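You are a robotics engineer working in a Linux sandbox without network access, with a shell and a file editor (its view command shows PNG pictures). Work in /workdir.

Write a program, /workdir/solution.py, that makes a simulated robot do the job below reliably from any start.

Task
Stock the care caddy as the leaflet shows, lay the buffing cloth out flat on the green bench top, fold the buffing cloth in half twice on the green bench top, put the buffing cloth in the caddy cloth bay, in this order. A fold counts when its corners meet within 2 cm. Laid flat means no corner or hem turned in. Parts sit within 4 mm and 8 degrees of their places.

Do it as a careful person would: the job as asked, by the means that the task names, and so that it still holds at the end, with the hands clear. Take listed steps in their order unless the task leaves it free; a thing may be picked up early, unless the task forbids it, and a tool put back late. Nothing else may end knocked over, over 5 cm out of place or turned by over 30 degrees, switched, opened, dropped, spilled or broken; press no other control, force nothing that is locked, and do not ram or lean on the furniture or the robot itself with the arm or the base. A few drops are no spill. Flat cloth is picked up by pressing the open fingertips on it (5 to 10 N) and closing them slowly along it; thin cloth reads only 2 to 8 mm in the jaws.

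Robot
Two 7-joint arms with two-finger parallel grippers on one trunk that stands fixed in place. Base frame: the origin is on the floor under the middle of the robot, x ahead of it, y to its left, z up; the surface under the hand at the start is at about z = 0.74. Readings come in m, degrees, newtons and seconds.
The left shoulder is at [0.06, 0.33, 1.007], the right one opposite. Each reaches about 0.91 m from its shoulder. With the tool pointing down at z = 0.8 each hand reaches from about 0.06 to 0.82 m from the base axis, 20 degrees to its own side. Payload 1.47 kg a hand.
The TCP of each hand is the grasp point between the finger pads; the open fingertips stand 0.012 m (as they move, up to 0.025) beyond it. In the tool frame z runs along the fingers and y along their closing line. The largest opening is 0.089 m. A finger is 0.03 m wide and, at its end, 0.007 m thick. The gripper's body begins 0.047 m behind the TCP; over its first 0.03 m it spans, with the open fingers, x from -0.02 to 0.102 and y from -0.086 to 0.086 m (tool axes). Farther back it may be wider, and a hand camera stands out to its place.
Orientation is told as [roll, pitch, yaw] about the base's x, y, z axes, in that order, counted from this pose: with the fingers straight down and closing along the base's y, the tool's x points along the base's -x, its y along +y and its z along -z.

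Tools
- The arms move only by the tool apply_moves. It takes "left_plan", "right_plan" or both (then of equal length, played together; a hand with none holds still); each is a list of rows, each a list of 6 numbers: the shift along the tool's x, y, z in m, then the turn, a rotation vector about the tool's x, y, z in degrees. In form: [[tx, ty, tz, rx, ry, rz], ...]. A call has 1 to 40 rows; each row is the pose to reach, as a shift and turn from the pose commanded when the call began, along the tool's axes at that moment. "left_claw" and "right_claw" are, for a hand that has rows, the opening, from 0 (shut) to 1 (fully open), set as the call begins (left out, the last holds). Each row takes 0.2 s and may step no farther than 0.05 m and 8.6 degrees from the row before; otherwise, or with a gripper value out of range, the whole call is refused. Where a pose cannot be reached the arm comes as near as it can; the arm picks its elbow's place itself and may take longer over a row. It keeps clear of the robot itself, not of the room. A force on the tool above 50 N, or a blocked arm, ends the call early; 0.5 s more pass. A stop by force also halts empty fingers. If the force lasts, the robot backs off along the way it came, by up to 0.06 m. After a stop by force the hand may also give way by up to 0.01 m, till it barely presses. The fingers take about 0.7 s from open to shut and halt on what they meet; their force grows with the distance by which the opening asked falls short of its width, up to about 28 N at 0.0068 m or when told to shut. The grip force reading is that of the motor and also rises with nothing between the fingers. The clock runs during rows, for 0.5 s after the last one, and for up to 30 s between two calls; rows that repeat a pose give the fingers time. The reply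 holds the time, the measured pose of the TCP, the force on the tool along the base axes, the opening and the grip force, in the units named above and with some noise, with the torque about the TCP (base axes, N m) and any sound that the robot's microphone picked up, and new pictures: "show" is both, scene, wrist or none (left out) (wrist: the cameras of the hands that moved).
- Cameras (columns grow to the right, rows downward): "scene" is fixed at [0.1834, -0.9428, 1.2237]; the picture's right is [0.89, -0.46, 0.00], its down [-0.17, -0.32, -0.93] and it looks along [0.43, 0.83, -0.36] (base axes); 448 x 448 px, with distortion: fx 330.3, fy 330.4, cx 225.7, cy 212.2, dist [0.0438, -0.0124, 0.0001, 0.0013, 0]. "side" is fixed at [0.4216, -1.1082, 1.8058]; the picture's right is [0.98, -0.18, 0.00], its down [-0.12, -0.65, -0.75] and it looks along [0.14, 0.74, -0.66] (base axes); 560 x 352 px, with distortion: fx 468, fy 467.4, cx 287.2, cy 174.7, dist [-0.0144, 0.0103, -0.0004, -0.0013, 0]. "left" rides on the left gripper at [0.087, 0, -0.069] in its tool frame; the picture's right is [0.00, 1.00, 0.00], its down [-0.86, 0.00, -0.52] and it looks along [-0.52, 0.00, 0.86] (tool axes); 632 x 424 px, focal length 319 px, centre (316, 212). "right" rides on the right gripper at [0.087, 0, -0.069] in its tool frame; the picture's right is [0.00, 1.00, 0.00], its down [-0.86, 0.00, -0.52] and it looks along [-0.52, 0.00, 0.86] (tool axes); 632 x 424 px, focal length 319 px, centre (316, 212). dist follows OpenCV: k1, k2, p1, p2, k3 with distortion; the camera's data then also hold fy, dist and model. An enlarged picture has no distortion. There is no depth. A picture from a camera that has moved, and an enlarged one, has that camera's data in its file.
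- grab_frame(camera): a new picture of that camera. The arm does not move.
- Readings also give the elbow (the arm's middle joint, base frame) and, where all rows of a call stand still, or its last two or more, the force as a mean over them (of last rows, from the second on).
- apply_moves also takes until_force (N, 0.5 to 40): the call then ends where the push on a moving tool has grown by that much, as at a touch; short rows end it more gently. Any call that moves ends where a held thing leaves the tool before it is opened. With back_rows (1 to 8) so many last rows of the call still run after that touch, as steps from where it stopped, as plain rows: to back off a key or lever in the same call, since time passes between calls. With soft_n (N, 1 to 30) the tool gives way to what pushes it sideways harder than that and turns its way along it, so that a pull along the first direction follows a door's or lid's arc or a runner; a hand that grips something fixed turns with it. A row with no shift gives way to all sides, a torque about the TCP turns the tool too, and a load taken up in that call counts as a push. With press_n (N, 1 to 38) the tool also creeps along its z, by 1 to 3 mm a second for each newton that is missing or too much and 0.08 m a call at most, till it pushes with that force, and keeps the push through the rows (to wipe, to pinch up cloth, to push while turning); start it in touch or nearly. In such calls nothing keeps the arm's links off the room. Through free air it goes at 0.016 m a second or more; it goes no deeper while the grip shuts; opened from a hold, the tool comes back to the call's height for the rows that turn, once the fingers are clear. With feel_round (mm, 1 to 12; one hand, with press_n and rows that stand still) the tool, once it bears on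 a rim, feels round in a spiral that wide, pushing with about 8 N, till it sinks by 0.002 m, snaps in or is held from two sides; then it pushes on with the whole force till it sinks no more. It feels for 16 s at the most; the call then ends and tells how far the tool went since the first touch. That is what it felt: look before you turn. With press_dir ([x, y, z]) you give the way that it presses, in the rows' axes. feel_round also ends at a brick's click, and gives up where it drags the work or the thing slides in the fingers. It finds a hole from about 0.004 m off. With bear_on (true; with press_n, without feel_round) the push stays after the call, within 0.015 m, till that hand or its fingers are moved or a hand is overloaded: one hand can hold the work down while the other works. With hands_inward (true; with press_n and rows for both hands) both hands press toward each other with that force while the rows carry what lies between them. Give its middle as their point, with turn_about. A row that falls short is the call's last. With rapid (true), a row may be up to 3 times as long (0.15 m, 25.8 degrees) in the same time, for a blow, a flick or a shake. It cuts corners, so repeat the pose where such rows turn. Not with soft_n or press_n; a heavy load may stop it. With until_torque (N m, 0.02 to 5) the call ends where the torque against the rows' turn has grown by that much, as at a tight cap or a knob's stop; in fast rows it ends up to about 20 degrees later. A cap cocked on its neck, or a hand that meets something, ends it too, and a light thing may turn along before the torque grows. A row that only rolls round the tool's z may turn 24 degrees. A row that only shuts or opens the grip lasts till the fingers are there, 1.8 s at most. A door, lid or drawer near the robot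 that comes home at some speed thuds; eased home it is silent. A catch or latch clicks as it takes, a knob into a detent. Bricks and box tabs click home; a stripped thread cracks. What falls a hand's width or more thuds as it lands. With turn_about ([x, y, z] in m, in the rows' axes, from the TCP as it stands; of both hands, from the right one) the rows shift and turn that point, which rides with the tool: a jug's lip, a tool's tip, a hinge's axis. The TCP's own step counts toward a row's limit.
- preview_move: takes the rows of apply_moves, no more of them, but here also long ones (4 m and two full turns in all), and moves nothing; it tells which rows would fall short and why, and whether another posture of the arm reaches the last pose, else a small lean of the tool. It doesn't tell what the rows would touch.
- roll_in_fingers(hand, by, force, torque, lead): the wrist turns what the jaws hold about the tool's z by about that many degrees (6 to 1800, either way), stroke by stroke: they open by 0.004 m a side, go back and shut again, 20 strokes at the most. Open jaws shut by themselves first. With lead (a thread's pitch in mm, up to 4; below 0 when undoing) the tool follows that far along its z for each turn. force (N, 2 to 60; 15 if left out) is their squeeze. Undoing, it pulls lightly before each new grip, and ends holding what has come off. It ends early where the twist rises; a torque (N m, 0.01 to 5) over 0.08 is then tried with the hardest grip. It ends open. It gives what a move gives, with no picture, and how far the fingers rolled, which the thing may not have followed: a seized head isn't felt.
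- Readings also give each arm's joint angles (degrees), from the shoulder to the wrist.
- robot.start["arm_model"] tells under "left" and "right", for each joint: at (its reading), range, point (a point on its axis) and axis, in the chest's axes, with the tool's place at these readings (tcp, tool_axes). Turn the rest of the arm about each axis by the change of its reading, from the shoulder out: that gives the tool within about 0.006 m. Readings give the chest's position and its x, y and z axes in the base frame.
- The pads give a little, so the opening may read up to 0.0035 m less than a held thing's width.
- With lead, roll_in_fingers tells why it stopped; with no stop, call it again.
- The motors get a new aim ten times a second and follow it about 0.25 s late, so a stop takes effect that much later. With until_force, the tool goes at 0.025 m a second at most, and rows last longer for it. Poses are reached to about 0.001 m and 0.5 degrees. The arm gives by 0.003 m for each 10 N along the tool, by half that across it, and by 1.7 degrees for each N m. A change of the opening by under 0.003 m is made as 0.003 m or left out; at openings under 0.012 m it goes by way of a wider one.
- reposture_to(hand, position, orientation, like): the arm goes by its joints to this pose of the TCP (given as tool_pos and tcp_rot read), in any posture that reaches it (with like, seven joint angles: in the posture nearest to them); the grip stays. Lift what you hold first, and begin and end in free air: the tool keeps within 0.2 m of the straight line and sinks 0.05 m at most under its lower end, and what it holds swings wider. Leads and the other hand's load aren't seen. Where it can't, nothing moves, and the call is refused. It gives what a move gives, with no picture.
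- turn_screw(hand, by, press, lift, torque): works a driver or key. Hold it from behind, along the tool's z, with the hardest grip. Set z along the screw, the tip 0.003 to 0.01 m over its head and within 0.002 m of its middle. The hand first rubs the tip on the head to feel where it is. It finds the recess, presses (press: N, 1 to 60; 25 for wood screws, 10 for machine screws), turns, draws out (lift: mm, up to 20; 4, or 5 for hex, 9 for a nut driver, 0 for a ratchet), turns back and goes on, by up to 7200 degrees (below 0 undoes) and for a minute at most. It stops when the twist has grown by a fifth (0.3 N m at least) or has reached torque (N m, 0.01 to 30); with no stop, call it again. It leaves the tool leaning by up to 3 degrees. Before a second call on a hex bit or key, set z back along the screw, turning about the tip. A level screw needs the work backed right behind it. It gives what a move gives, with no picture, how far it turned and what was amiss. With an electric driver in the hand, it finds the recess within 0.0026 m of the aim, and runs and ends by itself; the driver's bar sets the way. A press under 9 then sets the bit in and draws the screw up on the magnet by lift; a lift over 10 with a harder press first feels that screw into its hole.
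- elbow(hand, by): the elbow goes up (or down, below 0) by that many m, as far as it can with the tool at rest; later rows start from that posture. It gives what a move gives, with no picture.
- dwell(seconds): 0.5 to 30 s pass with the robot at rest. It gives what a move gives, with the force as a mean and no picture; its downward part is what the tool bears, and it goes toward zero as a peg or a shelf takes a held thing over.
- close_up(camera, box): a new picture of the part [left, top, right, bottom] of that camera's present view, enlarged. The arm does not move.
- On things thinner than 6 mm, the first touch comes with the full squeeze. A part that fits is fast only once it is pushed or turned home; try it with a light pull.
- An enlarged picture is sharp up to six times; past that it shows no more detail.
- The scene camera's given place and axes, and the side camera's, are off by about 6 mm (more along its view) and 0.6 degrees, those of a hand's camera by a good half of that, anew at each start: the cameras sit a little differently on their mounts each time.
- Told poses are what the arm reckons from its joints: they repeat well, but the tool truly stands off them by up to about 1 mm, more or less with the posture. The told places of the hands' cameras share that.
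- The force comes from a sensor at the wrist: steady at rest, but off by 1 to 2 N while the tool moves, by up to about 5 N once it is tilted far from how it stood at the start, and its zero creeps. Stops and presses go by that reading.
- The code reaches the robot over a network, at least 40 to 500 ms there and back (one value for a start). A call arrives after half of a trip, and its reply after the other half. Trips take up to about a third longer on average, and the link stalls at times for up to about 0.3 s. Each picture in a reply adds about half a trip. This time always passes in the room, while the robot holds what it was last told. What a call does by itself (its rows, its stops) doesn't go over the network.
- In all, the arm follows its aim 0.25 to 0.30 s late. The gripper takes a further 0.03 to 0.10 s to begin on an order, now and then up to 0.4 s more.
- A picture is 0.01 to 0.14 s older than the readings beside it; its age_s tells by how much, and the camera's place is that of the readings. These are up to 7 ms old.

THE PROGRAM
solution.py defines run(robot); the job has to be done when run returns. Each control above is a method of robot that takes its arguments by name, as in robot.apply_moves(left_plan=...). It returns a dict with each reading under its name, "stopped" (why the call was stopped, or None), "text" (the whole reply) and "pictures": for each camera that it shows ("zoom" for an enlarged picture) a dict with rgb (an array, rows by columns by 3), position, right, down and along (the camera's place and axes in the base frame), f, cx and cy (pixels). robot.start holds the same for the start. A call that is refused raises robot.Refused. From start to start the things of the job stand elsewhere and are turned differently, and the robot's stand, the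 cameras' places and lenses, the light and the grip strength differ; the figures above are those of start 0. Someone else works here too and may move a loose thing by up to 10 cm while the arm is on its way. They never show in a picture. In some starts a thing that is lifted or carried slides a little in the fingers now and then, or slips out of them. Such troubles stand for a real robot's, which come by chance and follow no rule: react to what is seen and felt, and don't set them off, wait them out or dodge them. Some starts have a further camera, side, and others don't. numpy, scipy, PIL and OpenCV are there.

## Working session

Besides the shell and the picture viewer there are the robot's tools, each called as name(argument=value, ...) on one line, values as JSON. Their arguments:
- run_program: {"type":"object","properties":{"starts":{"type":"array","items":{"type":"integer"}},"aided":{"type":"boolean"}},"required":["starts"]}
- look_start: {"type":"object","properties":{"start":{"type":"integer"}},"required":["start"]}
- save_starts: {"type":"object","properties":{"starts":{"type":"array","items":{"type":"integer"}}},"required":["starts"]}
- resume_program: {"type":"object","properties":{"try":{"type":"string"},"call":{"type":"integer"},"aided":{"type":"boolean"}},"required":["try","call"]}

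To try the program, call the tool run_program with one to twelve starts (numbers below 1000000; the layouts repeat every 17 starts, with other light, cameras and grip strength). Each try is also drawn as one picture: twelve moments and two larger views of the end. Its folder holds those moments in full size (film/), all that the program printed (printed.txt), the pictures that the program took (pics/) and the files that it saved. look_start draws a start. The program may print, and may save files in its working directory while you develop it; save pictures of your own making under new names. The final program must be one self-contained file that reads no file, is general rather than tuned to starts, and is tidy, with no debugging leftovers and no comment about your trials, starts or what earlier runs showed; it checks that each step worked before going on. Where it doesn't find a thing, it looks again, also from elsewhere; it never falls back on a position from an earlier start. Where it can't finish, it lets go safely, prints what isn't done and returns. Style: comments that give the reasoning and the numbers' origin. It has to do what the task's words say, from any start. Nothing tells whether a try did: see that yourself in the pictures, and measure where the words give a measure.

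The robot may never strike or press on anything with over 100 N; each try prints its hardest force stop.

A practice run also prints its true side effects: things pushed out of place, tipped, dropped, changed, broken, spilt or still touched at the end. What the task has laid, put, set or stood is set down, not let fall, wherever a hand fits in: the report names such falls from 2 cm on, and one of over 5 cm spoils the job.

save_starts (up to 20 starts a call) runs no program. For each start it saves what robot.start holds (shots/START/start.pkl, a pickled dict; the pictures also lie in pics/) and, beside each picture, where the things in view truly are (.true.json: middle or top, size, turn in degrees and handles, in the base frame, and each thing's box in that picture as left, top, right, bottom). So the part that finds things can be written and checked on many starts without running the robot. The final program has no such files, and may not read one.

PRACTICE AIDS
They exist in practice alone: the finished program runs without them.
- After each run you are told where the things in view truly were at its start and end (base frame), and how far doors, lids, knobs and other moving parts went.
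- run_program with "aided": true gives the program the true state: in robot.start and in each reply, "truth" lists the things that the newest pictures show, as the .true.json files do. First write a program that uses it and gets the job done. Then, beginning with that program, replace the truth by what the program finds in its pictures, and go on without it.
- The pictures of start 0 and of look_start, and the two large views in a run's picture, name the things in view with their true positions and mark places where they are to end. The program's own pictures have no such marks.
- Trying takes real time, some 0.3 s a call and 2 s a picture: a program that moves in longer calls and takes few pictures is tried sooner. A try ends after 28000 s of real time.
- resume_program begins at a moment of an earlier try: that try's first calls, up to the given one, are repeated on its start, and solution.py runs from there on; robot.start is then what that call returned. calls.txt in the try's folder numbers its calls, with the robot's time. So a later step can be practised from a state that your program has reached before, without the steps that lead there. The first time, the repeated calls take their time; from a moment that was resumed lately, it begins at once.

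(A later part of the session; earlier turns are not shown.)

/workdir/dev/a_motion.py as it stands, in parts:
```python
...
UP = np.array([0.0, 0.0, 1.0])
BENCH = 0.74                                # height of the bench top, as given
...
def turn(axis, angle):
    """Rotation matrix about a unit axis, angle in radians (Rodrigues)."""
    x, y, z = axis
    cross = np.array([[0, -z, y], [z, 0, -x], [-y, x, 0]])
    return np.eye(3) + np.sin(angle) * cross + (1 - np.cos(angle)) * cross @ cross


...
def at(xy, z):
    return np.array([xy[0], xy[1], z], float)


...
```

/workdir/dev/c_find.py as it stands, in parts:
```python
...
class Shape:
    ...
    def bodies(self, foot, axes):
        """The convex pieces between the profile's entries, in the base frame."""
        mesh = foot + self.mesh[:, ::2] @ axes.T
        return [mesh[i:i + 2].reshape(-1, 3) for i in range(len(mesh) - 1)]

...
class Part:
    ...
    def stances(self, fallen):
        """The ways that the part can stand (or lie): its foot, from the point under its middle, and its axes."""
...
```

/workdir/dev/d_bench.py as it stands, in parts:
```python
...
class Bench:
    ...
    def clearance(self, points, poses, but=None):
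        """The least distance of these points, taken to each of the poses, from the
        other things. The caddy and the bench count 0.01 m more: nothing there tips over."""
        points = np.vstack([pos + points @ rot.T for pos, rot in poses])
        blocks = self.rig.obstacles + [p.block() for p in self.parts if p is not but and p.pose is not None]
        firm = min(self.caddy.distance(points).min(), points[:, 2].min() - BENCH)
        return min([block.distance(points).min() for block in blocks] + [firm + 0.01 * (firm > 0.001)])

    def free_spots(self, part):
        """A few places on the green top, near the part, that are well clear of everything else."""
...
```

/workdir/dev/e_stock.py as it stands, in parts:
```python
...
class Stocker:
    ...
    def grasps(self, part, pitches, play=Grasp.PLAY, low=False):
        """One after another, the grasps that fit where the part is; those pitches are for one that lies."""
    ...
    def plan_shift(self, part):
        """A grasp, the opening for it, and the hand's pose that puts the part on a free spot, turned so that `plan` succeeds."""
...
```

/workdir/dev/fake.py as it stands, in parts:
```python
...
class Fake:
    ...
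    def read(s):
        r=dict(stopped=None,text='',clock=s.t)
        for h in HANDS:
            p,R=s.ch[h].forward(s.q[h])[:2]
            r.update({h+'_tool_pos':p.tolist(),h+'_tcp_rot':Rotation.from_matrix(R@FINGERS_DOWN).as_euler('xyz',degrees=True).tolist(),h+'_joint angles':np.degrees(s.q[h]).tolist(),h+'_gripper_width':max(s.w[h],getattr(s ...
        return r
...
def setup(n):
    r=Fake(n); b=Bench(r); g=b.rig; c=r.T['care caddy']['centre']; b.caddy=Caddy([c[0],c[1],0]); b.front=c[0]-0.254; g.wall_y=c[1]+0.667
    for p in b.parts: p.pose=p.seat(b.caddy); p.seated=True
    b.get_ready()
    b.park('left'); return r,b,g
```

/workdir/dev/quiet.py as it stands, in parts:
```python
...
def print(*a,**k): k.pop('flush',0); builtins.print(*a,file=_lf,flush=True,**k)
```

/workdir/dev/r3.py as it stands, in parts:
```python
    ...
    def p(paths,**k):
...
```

run_program(starts=[34,35,36,37,38,39,40,41,42,44,46,49], aided=true)

```text
start 34: the program ran to its end; ended at 1020 s after 608 calls; force stops 0; side effects: ck stick on the floor; picture: runs/099_start34/film.png
truly, at the start (base frame, m): guitar polish bottle middle [0.393, -0.368, 0.796], turned -91.0 degrees; lemon oil bottle middle [0.301, -0.284, 0.789], turned 161.0 degrees; fret paste tin middle [0.343, -0.108, 0.753], turned 46.0 degrees; string cleaner stick middle [0.376, -0.268, 0.78], turned 46.0 degrees; fret eraser middle [0.445, 0.059, 0.754], turned -123.0 degrees; dusting brush middle [0.466, -0.008, 0.79], turned -83.0 degrees; buffing cloth middle [0.529, 0.203, 0.759], its own corners [[0.486, 0.209, 0.741], [0.553, 0.142, 0.741], [0.571, 0.15, 0.801], [0.548, 0.329, 0.742]], 25% lying open; green bench top top [0.677, 0.035, 0.74], turned 90.0 degrees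; caddy cloth bay top [0.532, -0.136, 0.746], turned 90.0 degrees; care caddy middle [0.532, -0.202, 0.757], turned -90.0 degrees
truly, at the end (base frame, m): guitar polish bottle middle [0.598, -0.33, 0.804], turned -91.0 degrees; lemon oil bottle middle [0.599, -0.261, 0.797], turned -97.0 degrees; fret paste tin middle [0.531, -0.329, 0.775], turned 126.0 degrees; string cleaner stick middle [0.31, -0.569, 0.011], turned 3.0 degrees; fret eraser middle [0.445, 0.059, 0.754], turned -123.0 degrees; dusting brush middle [0.466, -0.008, 0.79], turned -83.0 degrees; buffing cloth middle [0.529, 0.203, 0.759], its own corners [[0.486, 0.209, 0.741], [0.553, 0.142, 0.741], [0.571, 0.15, 0.801], [0.548, 0.329, 0.742]], 25% lying open; green bench top top [0.677, 0.035, 0.74], turned 90.0 degrees; caddy cloth bay top [0.532, -0.136, 0.746], turned 90.0 degrees; care caddy middle [0.532, -0.202, 0.757], turned -90.0 degrees
solution.py:55: RuntimeWarning: invalid value encountered in divide
  return box[0] + index / (counts - 1) * (box[1] - box[0])

start 35: the program ran to its end; ended at 414 s after 200 calls; force stops 0; side effects: none; picture: runs/099_start35/film.png
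truly, at the start (base frame, m): guitar polish bottle middle [0.472, -0.277, 0.796], turned -102.0 degrees; lemon oil bottle middle [0.44, -0.167, 0.789], turned 165.0 degrees; fret paste tin middle [0.452, 0.079, 0.753], turned -10.0 degrees; string cleaner stick middle [0.455, -0.377, 0.78], turned -75.0 degrees; fret eraser middle [0.649, 0.032, 0.754], turned 3.0 degrees; dusting brush middle [0.504, -0.019, 0.79], turned -80.0 degrees; buffing cloth middle [0.573, 0.195, 0.76], its own corners [[0.522, 0.192, 0.741], [0.558, 0.101, 0.741], [0.502, 0.182, 0.759], [0.661, 0.281, 0.741]], 21% lying open; green bench top top [0.777, 0.035, 0.74], turned 90.0 degrees; caddy cloth bay top [0.632, -0.136, 0.746], turned 90.0 degrees; care caddy middle [0.632, -0.202, 0.757], turned -90.0 degrees; preamp valve middle [0.731, -0.66, 0.786], turned -90.0 degrees
truly, at the end (base frame, m): guitar polish bottle middle [0.699, -0.331, 0.804], turned -102.0 degrees; lemon oil bottle middle [0.462, -0.184, 0.755], turned 115.0 degrees; fret paste tin middle [0.452, 0.079, 0.753], turned -10.0 degrees; string cleaner stick middle [0.455, -0.377, 0.78], turned -75.0 degrees; fret eraser middle [0.649, 0.032, 0.754], turned 3.0 degrees; dusting brush middle [0.504, -0.019, 0.79], turned -80.0 degrees; buffing cloth middle [0.573, 0.195, 0.76], its own corners [[0.522, 0.192, 0.741], [0.558, 0.101, 0.741], [0.502, 0.182, 0.759], [0.661, 0.281, 0.741]], 21% lying open; green bench top top [0.777, 0.035, 0.74], turned 90.0 degrees; caddy cloth bay top [0.632, -0.136, 0.746], turned 90.0 degrees; care caddy middle [0.632, -0.202, 0.757], turned -90.0 degrees
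solution.py:55: RuntimeWarning: invalid value encountered in divide
  return box[0] + index / (counts - 1) * (box[1] - box[0])

start 36: the program ran to its end; ended at 410 s after 238 calls; force stops 0; side effects: none; picture: runs/099_start36/film.png
truly, at the start (base frame, m): guitar polish bottle middle [0.354, -0.129, 0.796], turned 0.0 degrees; lemon oil bottle middle [0.486, 0.029, 0.789], turned -49.0 degrees; fret paste tin middle [0.429, -0.204, 0.753], turned -172.0 degrees; string cleaner stick middle [0.405, -0.314, 0.78], turned -56.0 degrees; fret eraser middle [0.359, 0.0, 0.754], turned -66.0 degrees; dusting brush middle [0.546, 0.051, 0.79], turned -124.0 degrees; buffing cloth middle [0.515, 0.221, 0.758], its own corners [[0.478, 0.229, 0.741], [0.504, 0.122, 0.741], [0.451, 0.195, 0.745], [0.596, 0.329, 0.741]], 23% lying open; green bench top top [0.727, 0.035, 0.74], turned 90.0 degrees; caddy cloth bay top [0.582, -0.136, 0.746], turned 90.0 degrees; care caddy middle [0.582, -0.202, 0.757], turned -90.0 degrees
truly, at the end (base frame, m): guitar polish bottle middle [0.649, -0.329, 0.804], turned 0.0 degrees; lemon oil bottle middle [0.463, 0.041, 0.754], turned -6.0 degrees; fret paste tin middle [0.429, -0.204, 0.753], turned -172.0 degrees; string cleaner stick middle [0.405, -0.314, 0.78], turned -56.0 degrees; fret eraser middle [0.359, 0.0, 0.754], turned -66.0 degrees; dusting brush middle [0.546, 0.051, 0.79], turned -124.0 degrees; buffing cloth middle [0.515, 0.221, 0.758], its own corners [[0.478, 0.229, 0.741], [0.504, 0.122, 0.741], [0.451, 0.195, 0.745], [0.596, 0.329, 0.741]], 23% lying open; green bench top top [0.727, 0.035, 0.74], turned 90.0 degrees; caddy cloth bay top [0.582, -0.136, 0.746], turned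 90.0 degrees; care caddy middle [0.582, -0.202, 0.757], turned -90.0 degrees; care kit leaflet middle [0.885, -0.033, 0.873], turned -100.0 degrees
solution.py:55: RuntimeWarning: invalid value encountered in divide
  return box[0] + index / (counts - 1) * (box[1] - box[0])

start 37: the program ran to its end; ended at 599 s after 333 calls; force stops 0; side effects: none; picture: runs/099_start37/film.png
truly, at the start (base frame, m): guitar polish bottle middle [0.301, -0.248, 0.796], turned -48.0 degrees; lemon oil bottle middle [0.368, -0.177, 0.789], turned 104.0 degrees; fret paste tin middle [0.392, 0.165, 0.753], turned 108.0 degrees; string cleaner stick middle [0.344, -0.328, 0.78], turned 72.0 degrees; fret eraser middle [0.383, -0.397, 0.754], turned -46.0 degrees; dusting brush middle [0.424, 0.021, 0.79], turned -87.0 degrees; buffing cloth middle [0.555, 0.188, 0.762], its own corners [[0.511, 0.191, 0.741], [0.57, 0.113, 0.741], [0.512, 0.174, 0.767], [0.63, 0.291, 0.741]], 23% lying open; green bench top top [0.677, 0.035, 0.74], turned 90.0 degrees; caddy cloth bay top [0.532, -0.136, 0.746], turned 90.0 degrees; care caddy middle [0.532, -0.202, 0.757], turned -90.0 degrees
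truly, at the end (base frame, m): guitar polish bottle middle [0.598, -0.329, 0.804], turned -52.0 degrees; lemon oil bottle middle [0.615, -0.278, 0.788], turned 58.0 degrees; fret paste tin middle [0.392, 0.165, 0.753], turned 108.0 degrees; string cleaner stick middle [0.344, -0.328, 0.78], turned 72.0 degrees; fret eraser middle [0.383, -0.397, 0.754], turned -46.0 degrees; dusting brush middle [0.424, 0.021, 0.79], turned -87.0 degrees; buffing cloth middle [0.555, 0.188, 0.762], its own corners [[0.511, 0.191, 0.741], [0.57, 0.113, 0.741], [0.512, 0.174, 0.767], [0.63, 0.291, 0.741]], 23% lying open; green bench top top [0.677, 0.035, 0.74], turned 90.0 degrees; caddy cloth bay top [0.532, -0.136, 0.746], turned 90.0 degrees; care caddy middle [0.532, -0.202, 0.757], turned -90.0 degrees
solution.py:55: RuntimeWarning: invalid value encountered in divide
  return box[0] + index / (counts - 1) * (box[1] - box[0])

start 38: the program ran to its end; ended at 428 s after 285 calls; force stops 0; side effects: none; picture: runs/099_start38/film.png
truly, at the start (base frame, m): guitar polish bottle middle [0.384, -0.277, 0.796], turned -124.0 degrees; lemon oil bottle middle [0.405, 0.113, 0.789], turned 51.0 degrees; fret paste tin middle [0.38, -0.13, 0.753], turned 21.0 degrees; string cleaner stick middle [0.313, -0.243, 0.78], turned 66.0 degrees; fret eraser middle [0.343, -0.404, 0.754], turned 131.0 degrees; dusting brush middle [0.406, 0.041, 0.79], turned -118.0 degrees; buffing cloth middle [0.571, 0.201, 0.761], its own corners [[0.522, 0.175, 0.741], [0.596, 0.086, 0.741], [0.515, 0.154, 0.75], [0.576, 0.353, 0.741]], 25% lying open; green bench top top [0.677, 0.035, 0.74], turned 90.0 degrees; caddy cloth bay top [0.532, -0.136, 0.746], turned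 90.0 degrees; care caddy middle [0.532, -0.202, 0.757], turned -90.0 degrees
truly, at the end (base frame, m): guitar polish bottle middle [0.599, -0.329, 0.804], turned -124.0 degrees; lemon oil bottle middle [0.598, -0.262, 0.797], turned 22.0 degrees; fret paste tin middle [0.532, -0.33, 0.775], turned -39.0 degrees; string cleaner stick middle [0.537, -0.263, 0.788], turned 147.0 degrees; fret eraser middle [0.467, -0.328, 0.774], turned 90.0 degrees; dusting brush middle [0.463, -0.202, 0.772], turned -161.0 degrees; buffing cloth middle [0.571, 0.201, 0.761], its own corners [[0.522, 0.175, 0.741], [0.596, 0.086, 0.741], [0.515, 0.154, 0.75], [0.576, 0.353, 0.741]], 25% lying open; green bench top top [0.677, 0.035, 0.74], turned 90.0 degrees; caddy cloth bay top [0.532, -0.136, 0.746], turned 90.0 degrees; care caddy middle [0.532, -0.202, 0.757], turned -90.0 degrees

start 39: the program ran to its end; ended at 439 s after 283 calls; force stops 0; side effects: none; picture: runs/099_start39/film.png
truly, at the start (base frame, m): guitar polish bottle middle [0.313, -0.271, 0.796], turned -43.0 degrees; lemon oil bottle middle [0.381, -0.307, 0.789], turned 110.0 degrees; fret paste tin middle [0.362, -0.105, 0.753], turned -145.0 degrees; string cleaner stick middle [0.324, -0.195, 0.78], turned -144.0 degrees; fret eraser middle [0.461, 0.058, 0.754], turned -138.0 degrees; dusting brush middle [0.373, -0.033, 0.79], turned -64.0 degrees; buffing cloth middle [0.484, 0.199, 0.76], its own corners [[0.437, 0.175, 0.741], [0.488, 0.11, 0.741], [0.421, 0.15, 0.763], [0.538, 0.288, 0.744]], 21% lying open; green bench top top [0.677, 0.085, 0.74], turned 90.0 degrees; caddy cloth bay top [0.532, -0.086, 0.746], turned 90.0 degrees; care caddy middle [0.532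, -0.152, 0.757], turned -90.0 degrees
truly, at the end (base frame, m): guitar polish bottle middle [0.599, -0.279, 0.804], turned -38.0 degrees; lemon oil bottle middle [0.599, -0.211, 0.797], turned 163.0 degrees; fret paste tin middle [0.532, -0.279, 0.775], turned -54.0 degrees; string cleaner stick middle [0.537, -0.211, 0.788], turned 173.0 degrees; fret eraser middle [0.463, -0.115, 0.76], turned -112.0 degrees; dusting brush middle [0.373, -0.033, 0.79], turned -64.0 degrees; buffing cloth middle [0.484, 0.199, 0.76], its own corners [[0.437, 0.175, 0.741], [0.488, 0.11, 0.741], [0.421, 0.15, 0.763], [0.538, 0.288, 0.744]], 21% lying open; green bench top top [0.677, 0.085, 0.74], turned 90.0 degrees; caddy cloth bay top [0.532, -0.086, 0.746], turned 90.0 degrees; care caddy middle [0.532, -0.152, 0.757], turned -90.0 degrees

start 40: the program ran to its end; ended at 241 s after 172 calls; force stops 0; side effects: none; picture: runs/099_start40/film.png
truly, at the start (base frame, m): guitar polish bottle middle [0.486, -0.211, 0.796], turned 155.0 degrees; lemon oil bottle middle [0.388, -0.197, 0.789], turned -110.0 degrees; fret paste tin middle [0.47, 0.036, 0.753], turned -4.0 degrees; string cleaner stick middle [0.407, -0.281, 0.78], turned -27.0 degrees; fret eraser middle [0.487, -0.328, 0.754], turned -35.0 degrees; dusting brush middle [0.525, -0.002, 0.79], turned -73.0 degrees; buffing cloth middle [0.646, 0.211, 0.762], its own corners [[0.598, 0.225, 0.741], [0.647, 0.131, 0.741], [0.604, 0.218, 0.754], [0.716, 0.342, 0.741]], 21% lying open; green bench top top [0.777, 0.035, 0.74], turned 90.0 degrees; caddy cloth bay top [0.632, -0.136, 0.746], turned 90.0 degrees; care caddy middle [0.632, -0.202, 0.757], turned -90.0 degrees
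truly, at the end (base frame, m): guitar polish bottle middle [0.698, -0.33, 0.804], turned 155.0 degrees; lemon oil bottle middle [0.697, -0.261, 0.797], turned -50.0 degrees; fret paste tin middle [0.63, -0.33, 0.775], turned 106.0 degrees; string cleaner stick middle [0.636, -0.262, 0.788], turned -27.0 degrees; fret eraser middle [0.566, -0.329, 0.774], turned -90.0 degrees; dusting brush middle [0.571, -0.259, 0.798], turned 73.0 degrees; buffing cloth middle [0.646, 0.211, 0.762], its own corners [[0.598, 0.225, 0.741], [0.647, 0.131, 0.741], [0.604, 0.218, 0.754], [0.716, 0.342, 0.741]], 21% lying open; green bench top top [0.777, 0.035, 0.74], turned 90.0 degrees; caddy cloth bay top [0.632, -0.136, 0.746], turned 90.0 degrees; care caddy middle [0.632, -0.202, 0.757], turned -90.0 degrees; preamp valve middle [0.731, -0.66, 0.786], turned -90.0 degrees
solution.py:55: RuntimeWarning: invalid value encountered in divide
  return box[0] + index / (counts - 1) * (box[1] - box[0])

start 41: the program ran to its end; ended at 188 s after 122 calls; force stops 0; side effects: none; picture: runs/099_start41/film.png
truly, at the start (base frame, m): guitar polish bottle middle [0.365, -0.163, 0.796], turned -120.0 degrees; lemon oil bottle middle [0.333, -0.273, 0.789], turned 77.0 degrees; fret paste tin middle [0.32, 0.146, 0.753], turned -50.0 degrees; string cleaner stick middle [0.285, -0.28, 0.78], turned -107.0 degrees; fret eraser middle [0.343, -0.029, 0.754], turned 161.0 degrees; dusting brush middle [0.341, 0.026, 0.79], turned -79.0 degrees; buffing cloth middle [0.458, 0.246, 0.763], its own corners [[0.408, 0.25, 0.741], [0.428, 0.142, 0.741], [0.392, 0.236, 0.796], [0.547, 0.356, 0.741]], 23% lying open; green bench top top [0.677, 0.135, 0.74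], turned 90.0 degrees; caddy cloth bay top [0.532, -0.036, 0.746], turned 90.0 degrees; care caddy middle [0.532, -0.102, 0.757], turned -90.0 degrees; care kit leaflet middle [0.841, -0.05, 0.873], turned -89.0 degrees
truly, at the end (base frame, m): guitar polish bottle middle [0.598, -0.23, 0.804], turned -120.0 degrees; lemon oil bottle middle [0.599, -0.162, 0.797], turned 137.0 degrees; fret paste tin middle [0.533, -0.229, 0.775], turned 30.0 degrees; string cleaner stick middle [0.537, -0.162, 0.788], turned -132.0 degrees; fret eraser middle [0.465, -0.227, 0.774], turned 90.0 degrees; dusting brush middle [0.472, -0.16, 0.798], turned -79.0 degrees; buffing cloth middle [0.458, 0.246, 0.763], its own corners [[0.408, 0.25, 0.741], [0.428, 0.142, 0.741], [0.392, 0.236, 0.796], [0.547, 0.356, 0.741]], 23% lying open; green bench top top [0.677, 0.135, 0.74], turned 90.0 degrees; caddy cloth bay top [0.532, -0.036, 0.746], turned 90.0 degrees; care caddy middle [0.532, -0.102, 0.757], turned -90.0 degrees; care kit leaflet middle [0.841, -0.05, 0.873], turned -89.0 degrees; preamp valve middle [0.631, -0.56, 0.786], turned -90.0 degrees

start 42: the program ran to its end; ended at 447 s after 260 calls; force stops 0; side effects: none; picture: runs/099_start42/film.png
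truly, at the start (base frame, m): guitar polish bottle middle [0.425, -0.294, 0.796], turned 102.0 degrees; lemon oil bottle middle [0.397, -0.032, 0.789], turned 66.0 degrees; fret paste tin middle [0.39, -0.108, 0.753], turned -176.0 degrees; string cleaner stick middle [0.447, -0.206, 0.78], turned 14.0 degrees; fret eraser middle [0.354, -0.169, 0.754], turned 158.0 degrees; dusting brush middle [0.397, 0.1, 0.79], turned -61.0 degrees; buffing cloth middle [0.532, 0.272, 0.762], its own corners [[0.487, 0.279, 0.741], [0.52, 0.2, 0.741], [0.488, 0.265, 0.787], [0.623, 0.382, 0.742]], 22% lying open; green bench top top [0.727, 0.085, 0.74], turned 90.0 degrees; caddy cloth bay top [0.582, -0.086, 0.746], turned 90.0 degrees; care caddy middle [0.582, -0.152, 0.757], turned -90.0 degrees
truly, at the end (base frame, m): guitar polish bottle middle [0.649, -0.28, 0.804], turned 83.0 degrees; lemon oil bottle middle [0.649, -0.212, 0.797], turned -15.0 degrees; fret paste tin middle [0.582, -0.28, 0.775], turned -96.0 degrees; string cleaner stick middle [0.585, -0.212, 0.788], turned 15.0 degrees; fret eraser middle [0.464, -0.258, 0.754], turned 90.0 degrees; dusting brush middle [0.397, 0.1, 0.79], turned -61.0 degrees; buffing cloth middle [0.532, 0.272, 0.762], its own corners [[0.487, 0.279, 0.741], [0.52, 0.2, 0.741], [0.488, 0.265, 0.787], [0.623, 0.382, 0.742]], 22% lying open; green bench top top [0.727, 0.085, 0.74], turned 90.0 degrees; caddy cloth bay top [0.582, -0.086, 0.746], turned 90.0 degrees; care caddy middle [0.582, -0.152, 0.757], turned -90.0 degrees
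solution.py:55: RuntimeWarning: invalid value encountered in divide
  return box[0] + index / (counts - 1) * (box[1] - box[0])

start 44: the program ran to its end; ended at 1878 s after 496 calls; force stops 0; side effects: ck polish on the floor; picture: runs/099_start44/film.png
truly, at the start (base frame, m): guitar polish bottle middle [0.478, -0.105, 0.796], turned 101.0 degrees; lemon oil bottle middle [0.519, -0.294, 0.789], turned -167.0 degrees; fret paste tin middle [0.491, 0.04, 0.753], turned 52.0 degrees; string cleaner stick middle [0.526, -0.358, 0.78], turned -166.0 degrees; fret eraser middle [0.538, -0.179, 0.754], turned 72.0 degrees; dusting brush middle [0.545, -0.052, 0.79], turned -72.0 degrees; buffing cloth middle [0.668, 0.249, 0.762], its own corners [[0.618, 0.238, 0.741], [0.677, 0.16, 0.741], [0.611, 0.212, 0.769], [0.735, 0.334, 0.743]], 19% lying open; green bench top top [0.827, 0.035, 0.74], turned 90.0 degrees; caddy cloth bay top [0.682, -0.136, 0.746], turned 90.0 degrees; care caddy middle [0.682, -0.202, 0.757], turned -90.0 degrees
truly, at the end (base frame, m): guitar polish bottle middle [0.388, -0.126, 0.018], turned -117.0 degrees; lemon oil bottle middle [0.519, -0.294, 0.789], turned -167.0 degrees; fret paste tin middle [0.491, 0.04, 0.753], turned 52.0 degrees; string cleaner stick middle [0.526, -0.358, 0.78], turned -166.0 degrees; fret eraser middle [0.538, -0.179, 0.754], turned 72.0 degrees; dusting brush middle [0.545, -0.052, 0.79], turned -72.0 degrees; buffing cloth middle [0.668, 0.249, 0.762], its own corners [[0.618, 0.238, 0.741], [0.677, 0.16, 0.741], [0.611, 0.212, 0.769], [0.735, 0.334, 0.743]], 19% lying open; green bench top top [0.827, 0.035, 0.74], turned 90.0 degrees; caddy cloth bay top [0.682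, -0.136, 0.746], turned 90.0 degrees; care caddy middle [0.682, -0.202, 0.757], turned -90.0 degrees

start 46: the program ran to its end; ended at 532 s after 282 calls; force stops 0; side effects: none; picture: runs/099_start46/film.png
truly, at the start (base frame, m): guitar polish bottle middle [0.301, -0.18, 0.796], turned 37.0 degrees; lemon oil bottle middle [0.37, -0.057, 0.789], turned 36.0 degrees; fret paste tin middle [0.308, 0.043, 0.753], turned 35.0 degrees; string cleaner stick middle [0.31, -0.047, 0.78], turned 146.0 degrees; fret eraser middle [0.356, 0.217, 0.754], turned -167.0 degrees; dusting brush middle [0.421, 0.234, 0.79], turned -113.0 degrees; buffing cloth middle [0.554, 0.369, 0.765], its own corners [[0.506, 0.347, 0.741], [0.6, 0.295, 0.741], [0.508, 0.337, 0.797], [0.563, 0.488, 0.741]], 19% lying open; green bench top top [0.677, 0.235, 0.74], turned 90.0 degrees; caddy cloth bay top [0.532, 0.064, 0.746], turned 90.0 degrees; care caddy middle [0.532, -0.002, 0.757], turned -90.0 degrees; care kit leaflet middle [0.813, 0.095, 0.873], turned -70.0 degrees
truly, at the end (base frame, m): guitar polish bottle middle [0.599, -0.129, 0.804], turned 35.0 degrees; lemon oil bottle middle [0.379, -0.055, 0.755], turned -137.0 degrees; fret paste tin middle [0.308, 0.043, 0.753], turned 35.0 degrees; string cleaner stick middle [0.308, -0.046, 0.78], turned 145.0 degrees; fret eraser middle [0.356, 0.217, 0.754], turned -167.0 degrees; dusting brush middle [0.421, 0.234, 0.79], turned -113.0 degrees; buffing cloth middle [0.554, 0.369, 0.765], its own corners [[0.506, 0.347, 0.741], [0.6, 0.295, 0.741], [0.508, 0.337, 0.797], [0.563, 0.488, 0.741]], 19% lying open; green bench top top [0.677, 0.235, 0.74], turned 90.0 degrees; caddy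 cloth bay top [0.532, 0.064, 0.746], turned 90.0 degrees; care caddy middle [0.532, -0.002, 0.757], turned -90.0 degrees
solution.py:55: RuntimeWarning: invalid value encountered in divide
  return box[0] + index / (counts - 1) * (box[1] - box[0])

start 49: the program ran to its end; ended at 180 s after 118 calls; force stops 0; side effects: none; picture: runs/099_start49/film.png
truly, at the start (base frame, m): guitar polish bottle middle [0.327, -0.288, 0.796], turned 5.0 degrees; lemon oil bottle middle [0.269, -0.314, 0.789], turned 17.0 degrees; fret paste tin middle [0.312, -0.213, 0.753], turned -35.0 degrees; string cleaner stick middle [0.241, -0.244, 0.78], turned -46.0 degrees; fret eraser middle [0.261, -0.005, 0.754], turned 46.0 degrees; dusting brush middle [0.355, 0.096, 0.79], turned -52.0 degrees; buffing cloth middle [0.472, 0.24, 0.764], its own corners [[0.431, 0.229, 0.741], [0.485, 0.145, 0.741], [0.425, 0.237, 0.784], [0.522, 0.361, 0.741]], 19% lying open; green bench top top [0.627, 0.085, 0.74], turned 90.0 degrees; caddy cloth bay top [0.482, -0.086, 0.746], turned 90.0 degrees; care caddy middle [0.482, -0.152, 0.757], turned -90.0 degrees; care kit leaflet middle [0.746, 0.042, 0.873], turned -85.0 degrees
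truly, at the end (base frame, m): guitar polish bottle middle [0.55, -0.279, 0.804], turned 5.0 degrees; lemon oil bottle middle [0.317, -0.266, 0.754], turned -64.0 degrees; fret paste tin middle [0.312, -0.213, 0.753], turned -35.0 degrees; string cleaner stick middle [0.241, -0.244, 0.78], turned -46.0 degrees; fret eraser middle [0.261, -0.005, 0.754], turned 46.0 degrees; dusting brush middle [0.355, 0.096, 0.79], turned -52.0 degrees; buffing cloth middle [0.472, 0.24, 0.764], its own corners [[0.431, 0.229, 0.741], [0.485, 0.145, 0.741], [0.425, 0.237, 0.784], [0.522, 0.361, 0.741]], 19% lying open; green bench top top [0.627, 0.085, 0.74], turned 90.0 degrees; caddy cloth bay top [0.482, -0.086, 0.746], turned 90.0 degrees; care caddy middle [0.482, -0.152, 0.757], turned -90.0 degrees; preamp valve middle [0.581, -0.61, 0.786], turned -90.0 degrees
```

```bash
cd /workdir; for d in runs/099_*; do echo "== $d"; grep -v "seat \|held w\|in: \|WIDE\|^cad\|File\|~~\|\^^\|^ *$" $d/log.txt | cut -c1-150 | awk '{k=$0; gsub(/[-0-9. ]+/,"",k); c[k]++; if(c[k]<=2) print}' | grep -v "up=True" | head -14; done
```

```text
== runs/099_start34
   WHY ['right'] [array([ 450., -357.,  870.])] [array([ 118.,   46., -137.,  138.,   30.,   80.,  -34.]), array([ 37., -16., -42., 147., -15.,  46., 
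With the guitar polish bottle: there is no clear way for the right arm.
#30  hunt polish [ 392.4 -369.7  796. ] up False 0.63 ([0.393, -0.369, 0.796], 0)
  DROP oil 3 12 ([0.398, -0.269, 0.771], 68) 0.0
     no carry False
   ! 58 heard: thud
#74  hunt oil [ 395.5 -274.5  755. ] lying False 0.43 ([0.398, -0.269, 0.771], 68)
With the lemon oil bottle: the hand cannot get at it.
#89  hunt oil [ 396.3 -269.8  755. ] lying False 0.5 ([0.398, -0.269, 0.771], 68)
     shift oil 180 70 0.055999999999999994 [ 334.4 -194.4  770.5]
#116 oil up=False yaw180 p55 sure=0.45 low [ 0.4  0.4 -0.2] 0.43 
#130 oil up=False yaw180 p55 sure=0.45 low [ 0.3 -0.1 -0.2] 0.42 
   BOXED right
With the string cleaner stick: the string cleaner stick is not to be seen.
== runs/099_start35
  DROP oil 2 11 ([0.415, -0.239, 0.755], 90) 0.0
     no carry False
#49  hunt oil [ 415.8 -238.6  755. ] lying False 0.63 ([0.415, -0.239, 0.755], 90)
#56  hunt oil [ 415.6 -238.8  755. ] lying False 0.56 ([0.415, -0.239, 0.755], 90)
     shift oil 0 -90 0.055999999999999994 [ 459.1 -222.7  767.5]
     shift oil 0 -90 0.055999999999999994 [ 459.1 -202.7  767.5]
#160 oil up=False yaw0 p-55 sure=0.63 low [-0.4 -0.4 -0.3] 0.43 
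#174 oil up=False yaw0 p-55 sure=0.59 low [-0.4 -0.6 -0.3] 0.55 
Traceback (most recent call last):
<run_path>.Failed: the lemon oil bottle is not in its pocket
rt 416 413.2 ['oil', 'paste', 'strings', 'eraser', 'brush']
== runs/099_start36
  DROP oil 3 13 ([0.526, -0.12, 0.76], 91) 0.0
     no carry False
#47  hunt oil [ 525.8 -119.5  761. ] lying False 0.67 ([0.526, -0.12, 0.76], 91)
#53  hunt oil [ 526.  -119.9  761. ] lying False 0.68 ([0.526, -0.12, 0.76], 91)
     shift oil 0 -90 0.038 [464.9  36.2 767.5]
#84 oil up=False yaw0 p-55 sure=0.63 low [-0.6  0.6 -0.4] 0.46 
#99 oil up=False yaw0 p-55 sure=0.56 low [-0.8 -0.  -0.5] 0.47 
Traceback (most recent call last):
<run_path>.Failed: the lemon oil bottle is not in its pocket
rt 443 409.6 ['oil', 'paste', 'strings', 'eraser', 'brush']
== runs/099_start37
     carry 0.006 [False, False, False] None
     carry 0.018 [False, False, False] None
   ! 23 heard: thud
  DROP polish 8 14 ([0.522, -0.307, 0.83], 0) 0.0
     no carry False
#32  hunt polish [ 523.3 -307.3  830. ] up False 0.78 ([0.522, -0.307, 0.83], 0)
  DROP oil 7 10 ([0.581, -0.256, 0.821], 36) 0.0381
     no carry False
   ! 60 stopped in row 3 (right hand): the held thing left the tool; the commanded pose is now the measured one
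#66  hunt oil [ 616.4 -278.9  789. ] lying False 0.69 ([0.615, -0.278, 0.788], 91)
With the lemon oil bottle: the hand cannot get at it.
#85  hunt oil [ 616.2 -279.   789. ] lying False 0.8 ([0.615, -0.278, 0.788], 91)
With the lemon oil bottle: the hand cannot get at it.
Traceback (most recent call last):
== runs/099_start38
  DROP oil 15 18 ([0.598, -0.262, 0.797], 0) 0.0
     no carry False
#56  hunt oil [ 599.6 -264.   823. ] up False 0.47 ([0.598, -0.262, 0.797], 0)
  DROP brush 7 12 ([0.463, -0.202, 0.772], 68) 0.0
     no carry False
#126  hunt brush [ 459.3 -200.9  756.8] lying False 0.54 ([0.463, -0.202, 0.772], 68)
With the dusting brush: the hand cannot get at it.
#136  hunt brush [ 460.3 -205.7  756.8] lying False 0.46 ([0.463, -0.202, 0.772], 68)
With the dusting brush: the hand cannot get at it.
Traceback (most recent call last):
<run_path>.Failed: the dusting brush is not in its pocket
rt 483 427.9 ['brush']
== runs/099_start39
  DROP oil 0 10 ([0.389, -0.301, 0.789], 0) 0.0
     no carry False
#46  hunt oil [ 388.7 -300.1  789. ] up False 0.46 ([0.389, -0.301, 0.789], 0)
  DROP strings 6 9 ([0.592, -0.107, 0.757], 90) 0.0
     no carry False
#94  hunt strings [ 591.  -105.1  757. ] lying False 0.53 ([0.592, -0.107, 0.757], 90)
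#99 strings up=False yaw180 p65 sure=0.57 low [-1.2 -1.8  0.6] 0.62 
#108  hunt strings [ 590.8 -103.9  757. ] lying False 0.56 ([0.592, -0.106, 0.757], 90)
#113 strings up=False yaw180 p65 sure=0.57 low [-2.   0.   0.9] 0.58 
  DROP eraser 6 13 ([0.463, -0.115, 0.76], 0) 0.0
#169  hunt eraser [ 461.3 -114.2  760. ] up False 0.74 ([0.463, -0.115, 0.76], 0)
With the fret eraser: the hand cannot get at it.
#178  hunt eraser [ 461.6 -114.5  760. ] up False 0.58 ([0.463, -0.115, 0.76], 0)
With the fret eraser: the hand cannot get at it.
== runs/099_start40
  DROP paste 11 17 ([0.602, -0.234, 0.787], 0) 0.0
     no carry False
#62  hunt paste [ 600.7 -233.8  787. ] up False 0.5 ([0.602, -0.234, 0.787], 0)
  DROP brush 3 10 ([0.593, -0.146, 0.756], 89) 0.0
     no carry False
#128  hunt brush [ 592.2 -147.   756.8] lying False 0.73 ([0.593, -0.146, 0.756], 89)
     shift brush 0 -90 0.0476 [ 455.  -103.4  767. ]
#142  hunt brush [ 455.7 -101.8  750.8] lying False 0.72 ([0.457, -0.102, 0.75], 89)
#147 brush up=False yaw0 p-55 sure=0.63 low [-0.   0.2 -0. ] 0.66 
rt 302 240.4 []
== runs/099_start41
  DROP strings 2 12 ([0.342, -0.26, 0.78], 0) 0.0
     no carry False
#77  hunt strings [ 341.2 -259.3  780.5] up False 0.58 ([0.342, -0.26, 0.78], 0)
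rt 176 187.6 []
== runs/099_start42
  DROP polish 7 9 ([0.614, -0.282, 0.83], 0) 0.0
     no carry False
#32  hunt polish [ 614.5 -281.8  830. ] up False 0.66 ([0.614, -0.282, 0.83], 0)
#52  hunt polish [ 606.1 -291.6  830. ] up False 0.64 ([0.606, -0.292, 0.83], 0)
  DROP oil 3 12 ([0.539, -0.058, 0.761], 90) 0.0
     no carry False
#111  hunt oil [540.  -58.7 761. ] lying False 0.81 ([0.539, -0.058, 0.761], 90)
#116 oil up=False yaw180 p65 sure=0.65 low [-0.8 -0.9  0.4] 0.7 
  DROP eraser 4 8 ([0.464, -0.258, 0.754], 0) 0.0
#199  hunt eraser [ 465.6 -258.3  754. ] up False 0.57 ([0.464, -0.258, 0.754], 0)
With the fret eraser: the hand cannot get at it.
#204  hunt eraser [ 465.4 -258.1  754. ] up False 0.81 ([0.464, -0.258, 0.754], 0)
With the fret eraser: the hand cannot get at it.
Traceback (most recent call last):
== runs/099_start44
   ! 25 heard: thud
  DROP polish 0 13 ([0.365, -0.17, 0.019], 90) 0.0
     no carry False
#54  hunt polish [425.5 -37.4 759. ] lying True 0.45 ([0.388, -0.126, 0.018], 91)
     shift polish 0 -90 0.064 [ 485.  -101.3  771.1]
#84  hunt polish [425.  -33.5 759. ] lying True 0.45 ([0.388, -0.126, 0.018], 91)
     shift polish 0 -90 0.064 [ 485.  -101.3  771.1]
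With the guitar polish bottle: the hand cannot get at it.
With the guitar polish bottle: the guitar polish bottle is not to be seen.
With the guitar polish bottle: the guitar polish bottle is not to be seen.
With the guitar polish bottle: the hand cannot get at it.
#423  hunt polish [ 415.8 -235.4  796. ] up True 0.45 ([0.388, -0.126, 0.018], 91)
Traceback (most recent call last):
== runs/099_start46
#16  hunt polish [ 300.2 -179.4  796. ] up False 0.52 ([0.301, -0.18, 0.796], 0)
  DROP polish 3 12 ([0.387, -0.164, 0.796], 0) 0.0
     no carry False
#35  hunt polish [ 386.  -163.2  796. ] up False 0.67 ([0.387, -0.164, 0.796], 0)
  DROP oil 3 9 ([0.495, -0.055, 0.817], 38) 0.0288
     no carry False
#72  hunt oil [359.1 -40.9 755. ] lying False 0.56 ([0.359, -0.043, 0.755], 90)
     shift oil 180 90 0.055999999999999994 [375.6 -61.7 767.5]
#86  hunt oil [373.8 -60.2 755. ] lying False 0.7 ([0.374, -0.061, 0.755], 90)
#91 oil up=False yaw180 p65 sure=0.64 low [-0.3 -0.5  0.1] 0.74 
#105 oil up=False yaw180 p65 sure=0.58 low [ 0.1 -0.3 -0. ] 0.67 
Traceback (most recent call last):
== runs/099_start49
  DROP oil 0 11 ([0.317, -0.266, 0.754], 91) 0.0
     no carry False
#46  hunt oil [ 319.8 -265.5  755. ] lying False 0.65 ([0.317, -0.266, 0.754], 91)
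With the lemon oil bottle: the hand cannot get at it.
#51  hunt oil [ 319.6 -265.5  755. ] lying False 0.66 ([0.317, -0.266, 0.754], 91)
With the lemon oil bottle: the hand cannot get at it.
Traceback (most recent call last):
<run_path>.Failed: the lemon oil bottle is not in its pocket
rt 211 179.9 ['oil', 'paste', 'strings', 'eraser', 'brush']
```

```bash
cd /workdir; sed -n '8,22p' runs/099_start36/log.txt | cut -c1-160; awk '$1>=84 && $1<=100' runs/099_start36/calls.txt | cut -c1-200 | head -30;  grep -v "seat \|held w\|in: " runs/099_start34/log.txt | sed -n '12,40p' | cut -c1-160; head -12 runs/099_start44/log.txt | cut -c1-160
```

```text
#34 oil up=True yaw180 p0 sure=0.43 low [-0.2 -0.4  0. ] 0.76 
  DROP oil 3 13 ([0.526, -0.12, 0.76], 91) 0.0
     no carry False
#47  hunt oil [ 525.8 -119.5  761. ] lying False 0.67 ([0.526, -0.12, 0.76], 91)
#53  hunt oil [ 526.  -119.9  761. ] lying False 0.68 ([0.526, -0.12, 0.76], 91)
#59  hunt oil [ 526.1 -119.7  761. ] lying False 0.64 ([0.526, -0.12, 0.76], 91)
#65  hunt oil [ 526.3 -119.6  761. ] lying False 0.67 ([0.526, -0.12, 0.76], 91)
     shift oil 0 -90 0.038 [464.9  36.2 767.5]
#79  hunt oil [465.3  39.4 755. ] lying False 0.63 ([0.465, 0.039, 0.754], 91)
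#84 oil up=False yaw0 p-55 sure=0.63 low [-0.6  0.6 -0.4] 0.46 
#94  hunt oil [465.5  39.7 755. ] lying False 0.63 ([0.465, 0.04, 0.754], 91)
#99 oil up=False yaw0 p-55 sure=0.56 low [-0.8 -0.  -0.5] 0.47 
#108  hunt oil [464.4  40.  755. ] lying False 0.58 ([0.464, 0.04, 0.754], 91)
#113 oil up=False yaw0 p-55 sure=0.57 low [-0.5 -1.7 -0.4] 0.46 
#122  hunt oil [464.5  40.  755. ] lying False 0.65 ([0.464, 0.04, 0.754], 91)
84 162.6 s grab_frame
85 163.9 s apply_moves
86 164.2 s grab_frame
87 166.0 s apply_moves
88 167.4 s apply_moves
89 169.3 s apply_moves
90 170.8 s reposture_to
91 174.2 s apply_moves
92 174.4 s grab_frame
93 178.1 s apply_moves
94 178.3 s grab_frame
95 182.1 s apply_moves
96 182.3 s grab_frame
97 184.3 s apply_moves
98 186.4 s apply_moves
99 186.6 s grab_frame
100 188.0 s apply_moves
#74  hunt oil [ 395.5 -274.5  755. ] lying False 0.43 ([0.398, -0.269, 0.771], 68)
With the lemon oil bottle: the hand cannot get at it.
#89  hunt oil [ 396.3 -269.8  755. ] lying False 0.5 ([0.398, -0.269, 0.771], 68)
     shift oil 180 70 0.055999999999999994 [ 334.4 -194.4  770.5]
#105  hunt oil [ 346.7 -200.6  755. ] lying False 0.77 ([0.348, -0.201, 0.754], 91)
#111  hunt oil [ 346.8 -200.7  755. ] lying False 0.69 ([0.348, -0.201, 0.754], 91)
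#116 oil up=False yaw180 p55 sure=0.45 low [ 0.4  0.4 -0.2] 0.43 
#125  hunt oil [ 346.1 -201.5  755. ] lying False 0.73 ([0.347, -0.202, 0.754], 91)
#130 oil up=False yaw180 p55 sure=0.45 low [ 0.3 -0.1 -0.2] 0.42 
#139  hunt oil [ 345.6 -202.3  755. ] lying False 0.72 ([0.346, -0.202, 0.754], 91)
#144 oil up=False yaw180 p55 sure=0.43 low [ 0.4 -0.  -0.3] 0.52 
#153  hunt oil [ 344.7 -202.9  755. ] lying False 0.71 ([0.346, -0.203, 0.754], 91)
#158 oil up=False yaw180 p55 sure=0.45 low [-0.3 -0.3  0.2] 0.48 
   BOXED right
#176 oil up=True yaw220 p0 sure=0.49 low [-0.4 -0.5  0. ] 0.83 
#191 paste up=True yaw240 p0 sure=0.64 low [-0.5  0.3  0. ] 0.59 
With the string cleaner stick: the string cleaner stick is not to be seen.
With the string cleaner stick: the string cleaner stick is not to be seen.
With the string cleaner stick: the string cleaner stick is not to be seen.
With the string cleaner stick: the string cleaner stick is not to be seen.
With the string cleaner stick: the string cleaner stick is not to be seen.
With the string cleaner stick: the string cleaner stick is not to be seen.
With the string cleaner stick: the string cleaner stick is not to be seen.
With the string cleaner stick: the string cleaner stick is not to be seen.
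With the string cleaner stick: the string cleaner stick is not to be seen.
With the string cleaner stick: the string cleaner stick is not to be seen.
With the string cleaner stick: the string cleaner stick is not to be seen.
With the string cleaner stick: the string cleaner stick is not to be seen.
With the string cleaner stick: the string cleaner stick is not to be seen.
   WIDE 2 left [ 27.  -5.  -4. 105.  -0.  79.  -7.] [-49. -13.  65. 105.  11.  80. -17.] [0.4805, 0.1551, 1.0699]
   WIDE 3 left [-46. -11.  62. 105.  10.  80. -16.] [ 116.   24. -108.  104.   23.   84.  -26.] [0.4805, 0.1551, 1.0699]
cad [ 681.  -201.3  360. ] 0.17 []
#20 polish up=True yaw180 p0 sure=0.45 low [ 0.7 -0.3  0. ] 0.7 
   ! 25 heard: thud
  DROP polish 0 13 ([0.365, -0.17, 0.019], 90) 0.0
     no carry False
#54  hunt polish [425.5 -37.4 759. ] lying True 0.45 ([0.388, -0.126, 0.018], 91)
     shift polish 0 -90 0.064 [ 485.  -101.3  771.1]
#84  hunt polish [425.  -33.5 759. ] lying True 0.45 ([0.388, -0.126, 0.018], 91)
     shift polish 0 -90 0.064 [ 485.  -101.3  771.1]
#115  hunt polish [ 569.1 -188.7  759. ] lying True 0.45 ([0.388, -0.126, 0.018], 91)
```

```bash
cd /workdir; cat > /tmp/t3.py <<'E'
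exec(open('/workdir/dev/fake.py').read())
cases=[(8,4,(0.464,-0.258,.74),90,0),(5,4,(0.463,-0.115,.746),-112,0),(3,1,(0.615,-0.278,.774),None,1),(15,1,(0.317,-0.266,.74),None,1),(4,5,(0.4593,-0.2009,.746),None,1),(0,1,(0.3955,-0.2745,.74),None,1)]
for n,k,pt,yaw,ly in cases:
    r,b,g=setup(n); s=Stocker(b); p=b.parts[k]
    for q in b.parts[k:]:
        c=r.T[q.name]['centre']; q.pose=at(c,BENCH),turn(UP,np.radians(r.T[q.name].get('yaw',0)+90)); q.seated=False
    out=''
    for off,ax in (p.stances(True)[::4] if ly else [(0,turn(UP,np.radians(yaw+90)))]):
        p.pose=np.array(pt)+off,ax
        P=np.vstack(p.shape.bodies(*p.pose)); cl=b.clearance(P+0.002*UP,[(np.zeros(3),np.eye(3))],p)
        G=[len(list(s.grasps(p,(90,70,110),pl,low=True))) for pl in (0.026,0.008)]
        try: s.plan_shift(p); ok='ok'
        except Failed: ok='--'
        out+=f' | {cl*1e3:.0f} {G} {ok}'
    print(n,p.key,out,np.array(b.free_spots(p))[:,:2].round(2).tolist(),flush=True)
E
timeout 280 python3 /tmp/t3.py
```

```text
8 eraser  | 12 [3, 1] ok [[0.4, -0.25], [0.4, -0.31], [0.4, -0.19], [0.4, -0.13]]
5 eraser  | 12 [0, 0] -- [[0.35, -0.11], [0.35, -0.17], [0.35, -0.23], [0.37, 0.05]]
3 oil  | 12 [0, 0] -- | 0 [3, 3] ok | 0 [4, 4] ok | 12 [0, 0] -- | 12 [0, 0] -- | 0 [4, 4] ok | 3 [2, 2] ok | 12 [0, 0] -- [[0.35, -0.24], [0.35, -0.18], [0.35, -0.12], [0.57, 0.04]]
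15 oil  | 12 [0, 0] -- | 4 [0, 0] -- | 0 [4, 4] ok | 5 [0, 0] -- | 12 [0, 0] -- | 0 [0, 2] ok | 0 [4, 4] ok | 12 [0, 0] -- [[0.3, -0.31], [0.28, -0.11], [0.32, -0.07], [0.34, -0.35]]
4 brush  | 12 [0, 0] -- | 0 [0, 0] -- | 0 [0, 0] -- | 0 [0, 0] -- | 0 [0, 0] -- | 0 [0, 0] -- | 0 [0, 0] -- | 12 [0, 0] -- [[0.35, -0.18], [0.35, -0.12], [0.35, -0.24], [0.35, -0.06]]
0 oil  | 0 [1, 1] ok | 0 [0, 0] -- | 3 [0, 0] -- | 0 [0, 0] -- | 0 [1, 0] ok | 0 [0, 0] -- | 12 [0, 0] -- | 0 [0, 0] -- [[0.33, -0.2], [0.33, -0.34], [0.35, -0.4], [0.35, -0.0]]
```

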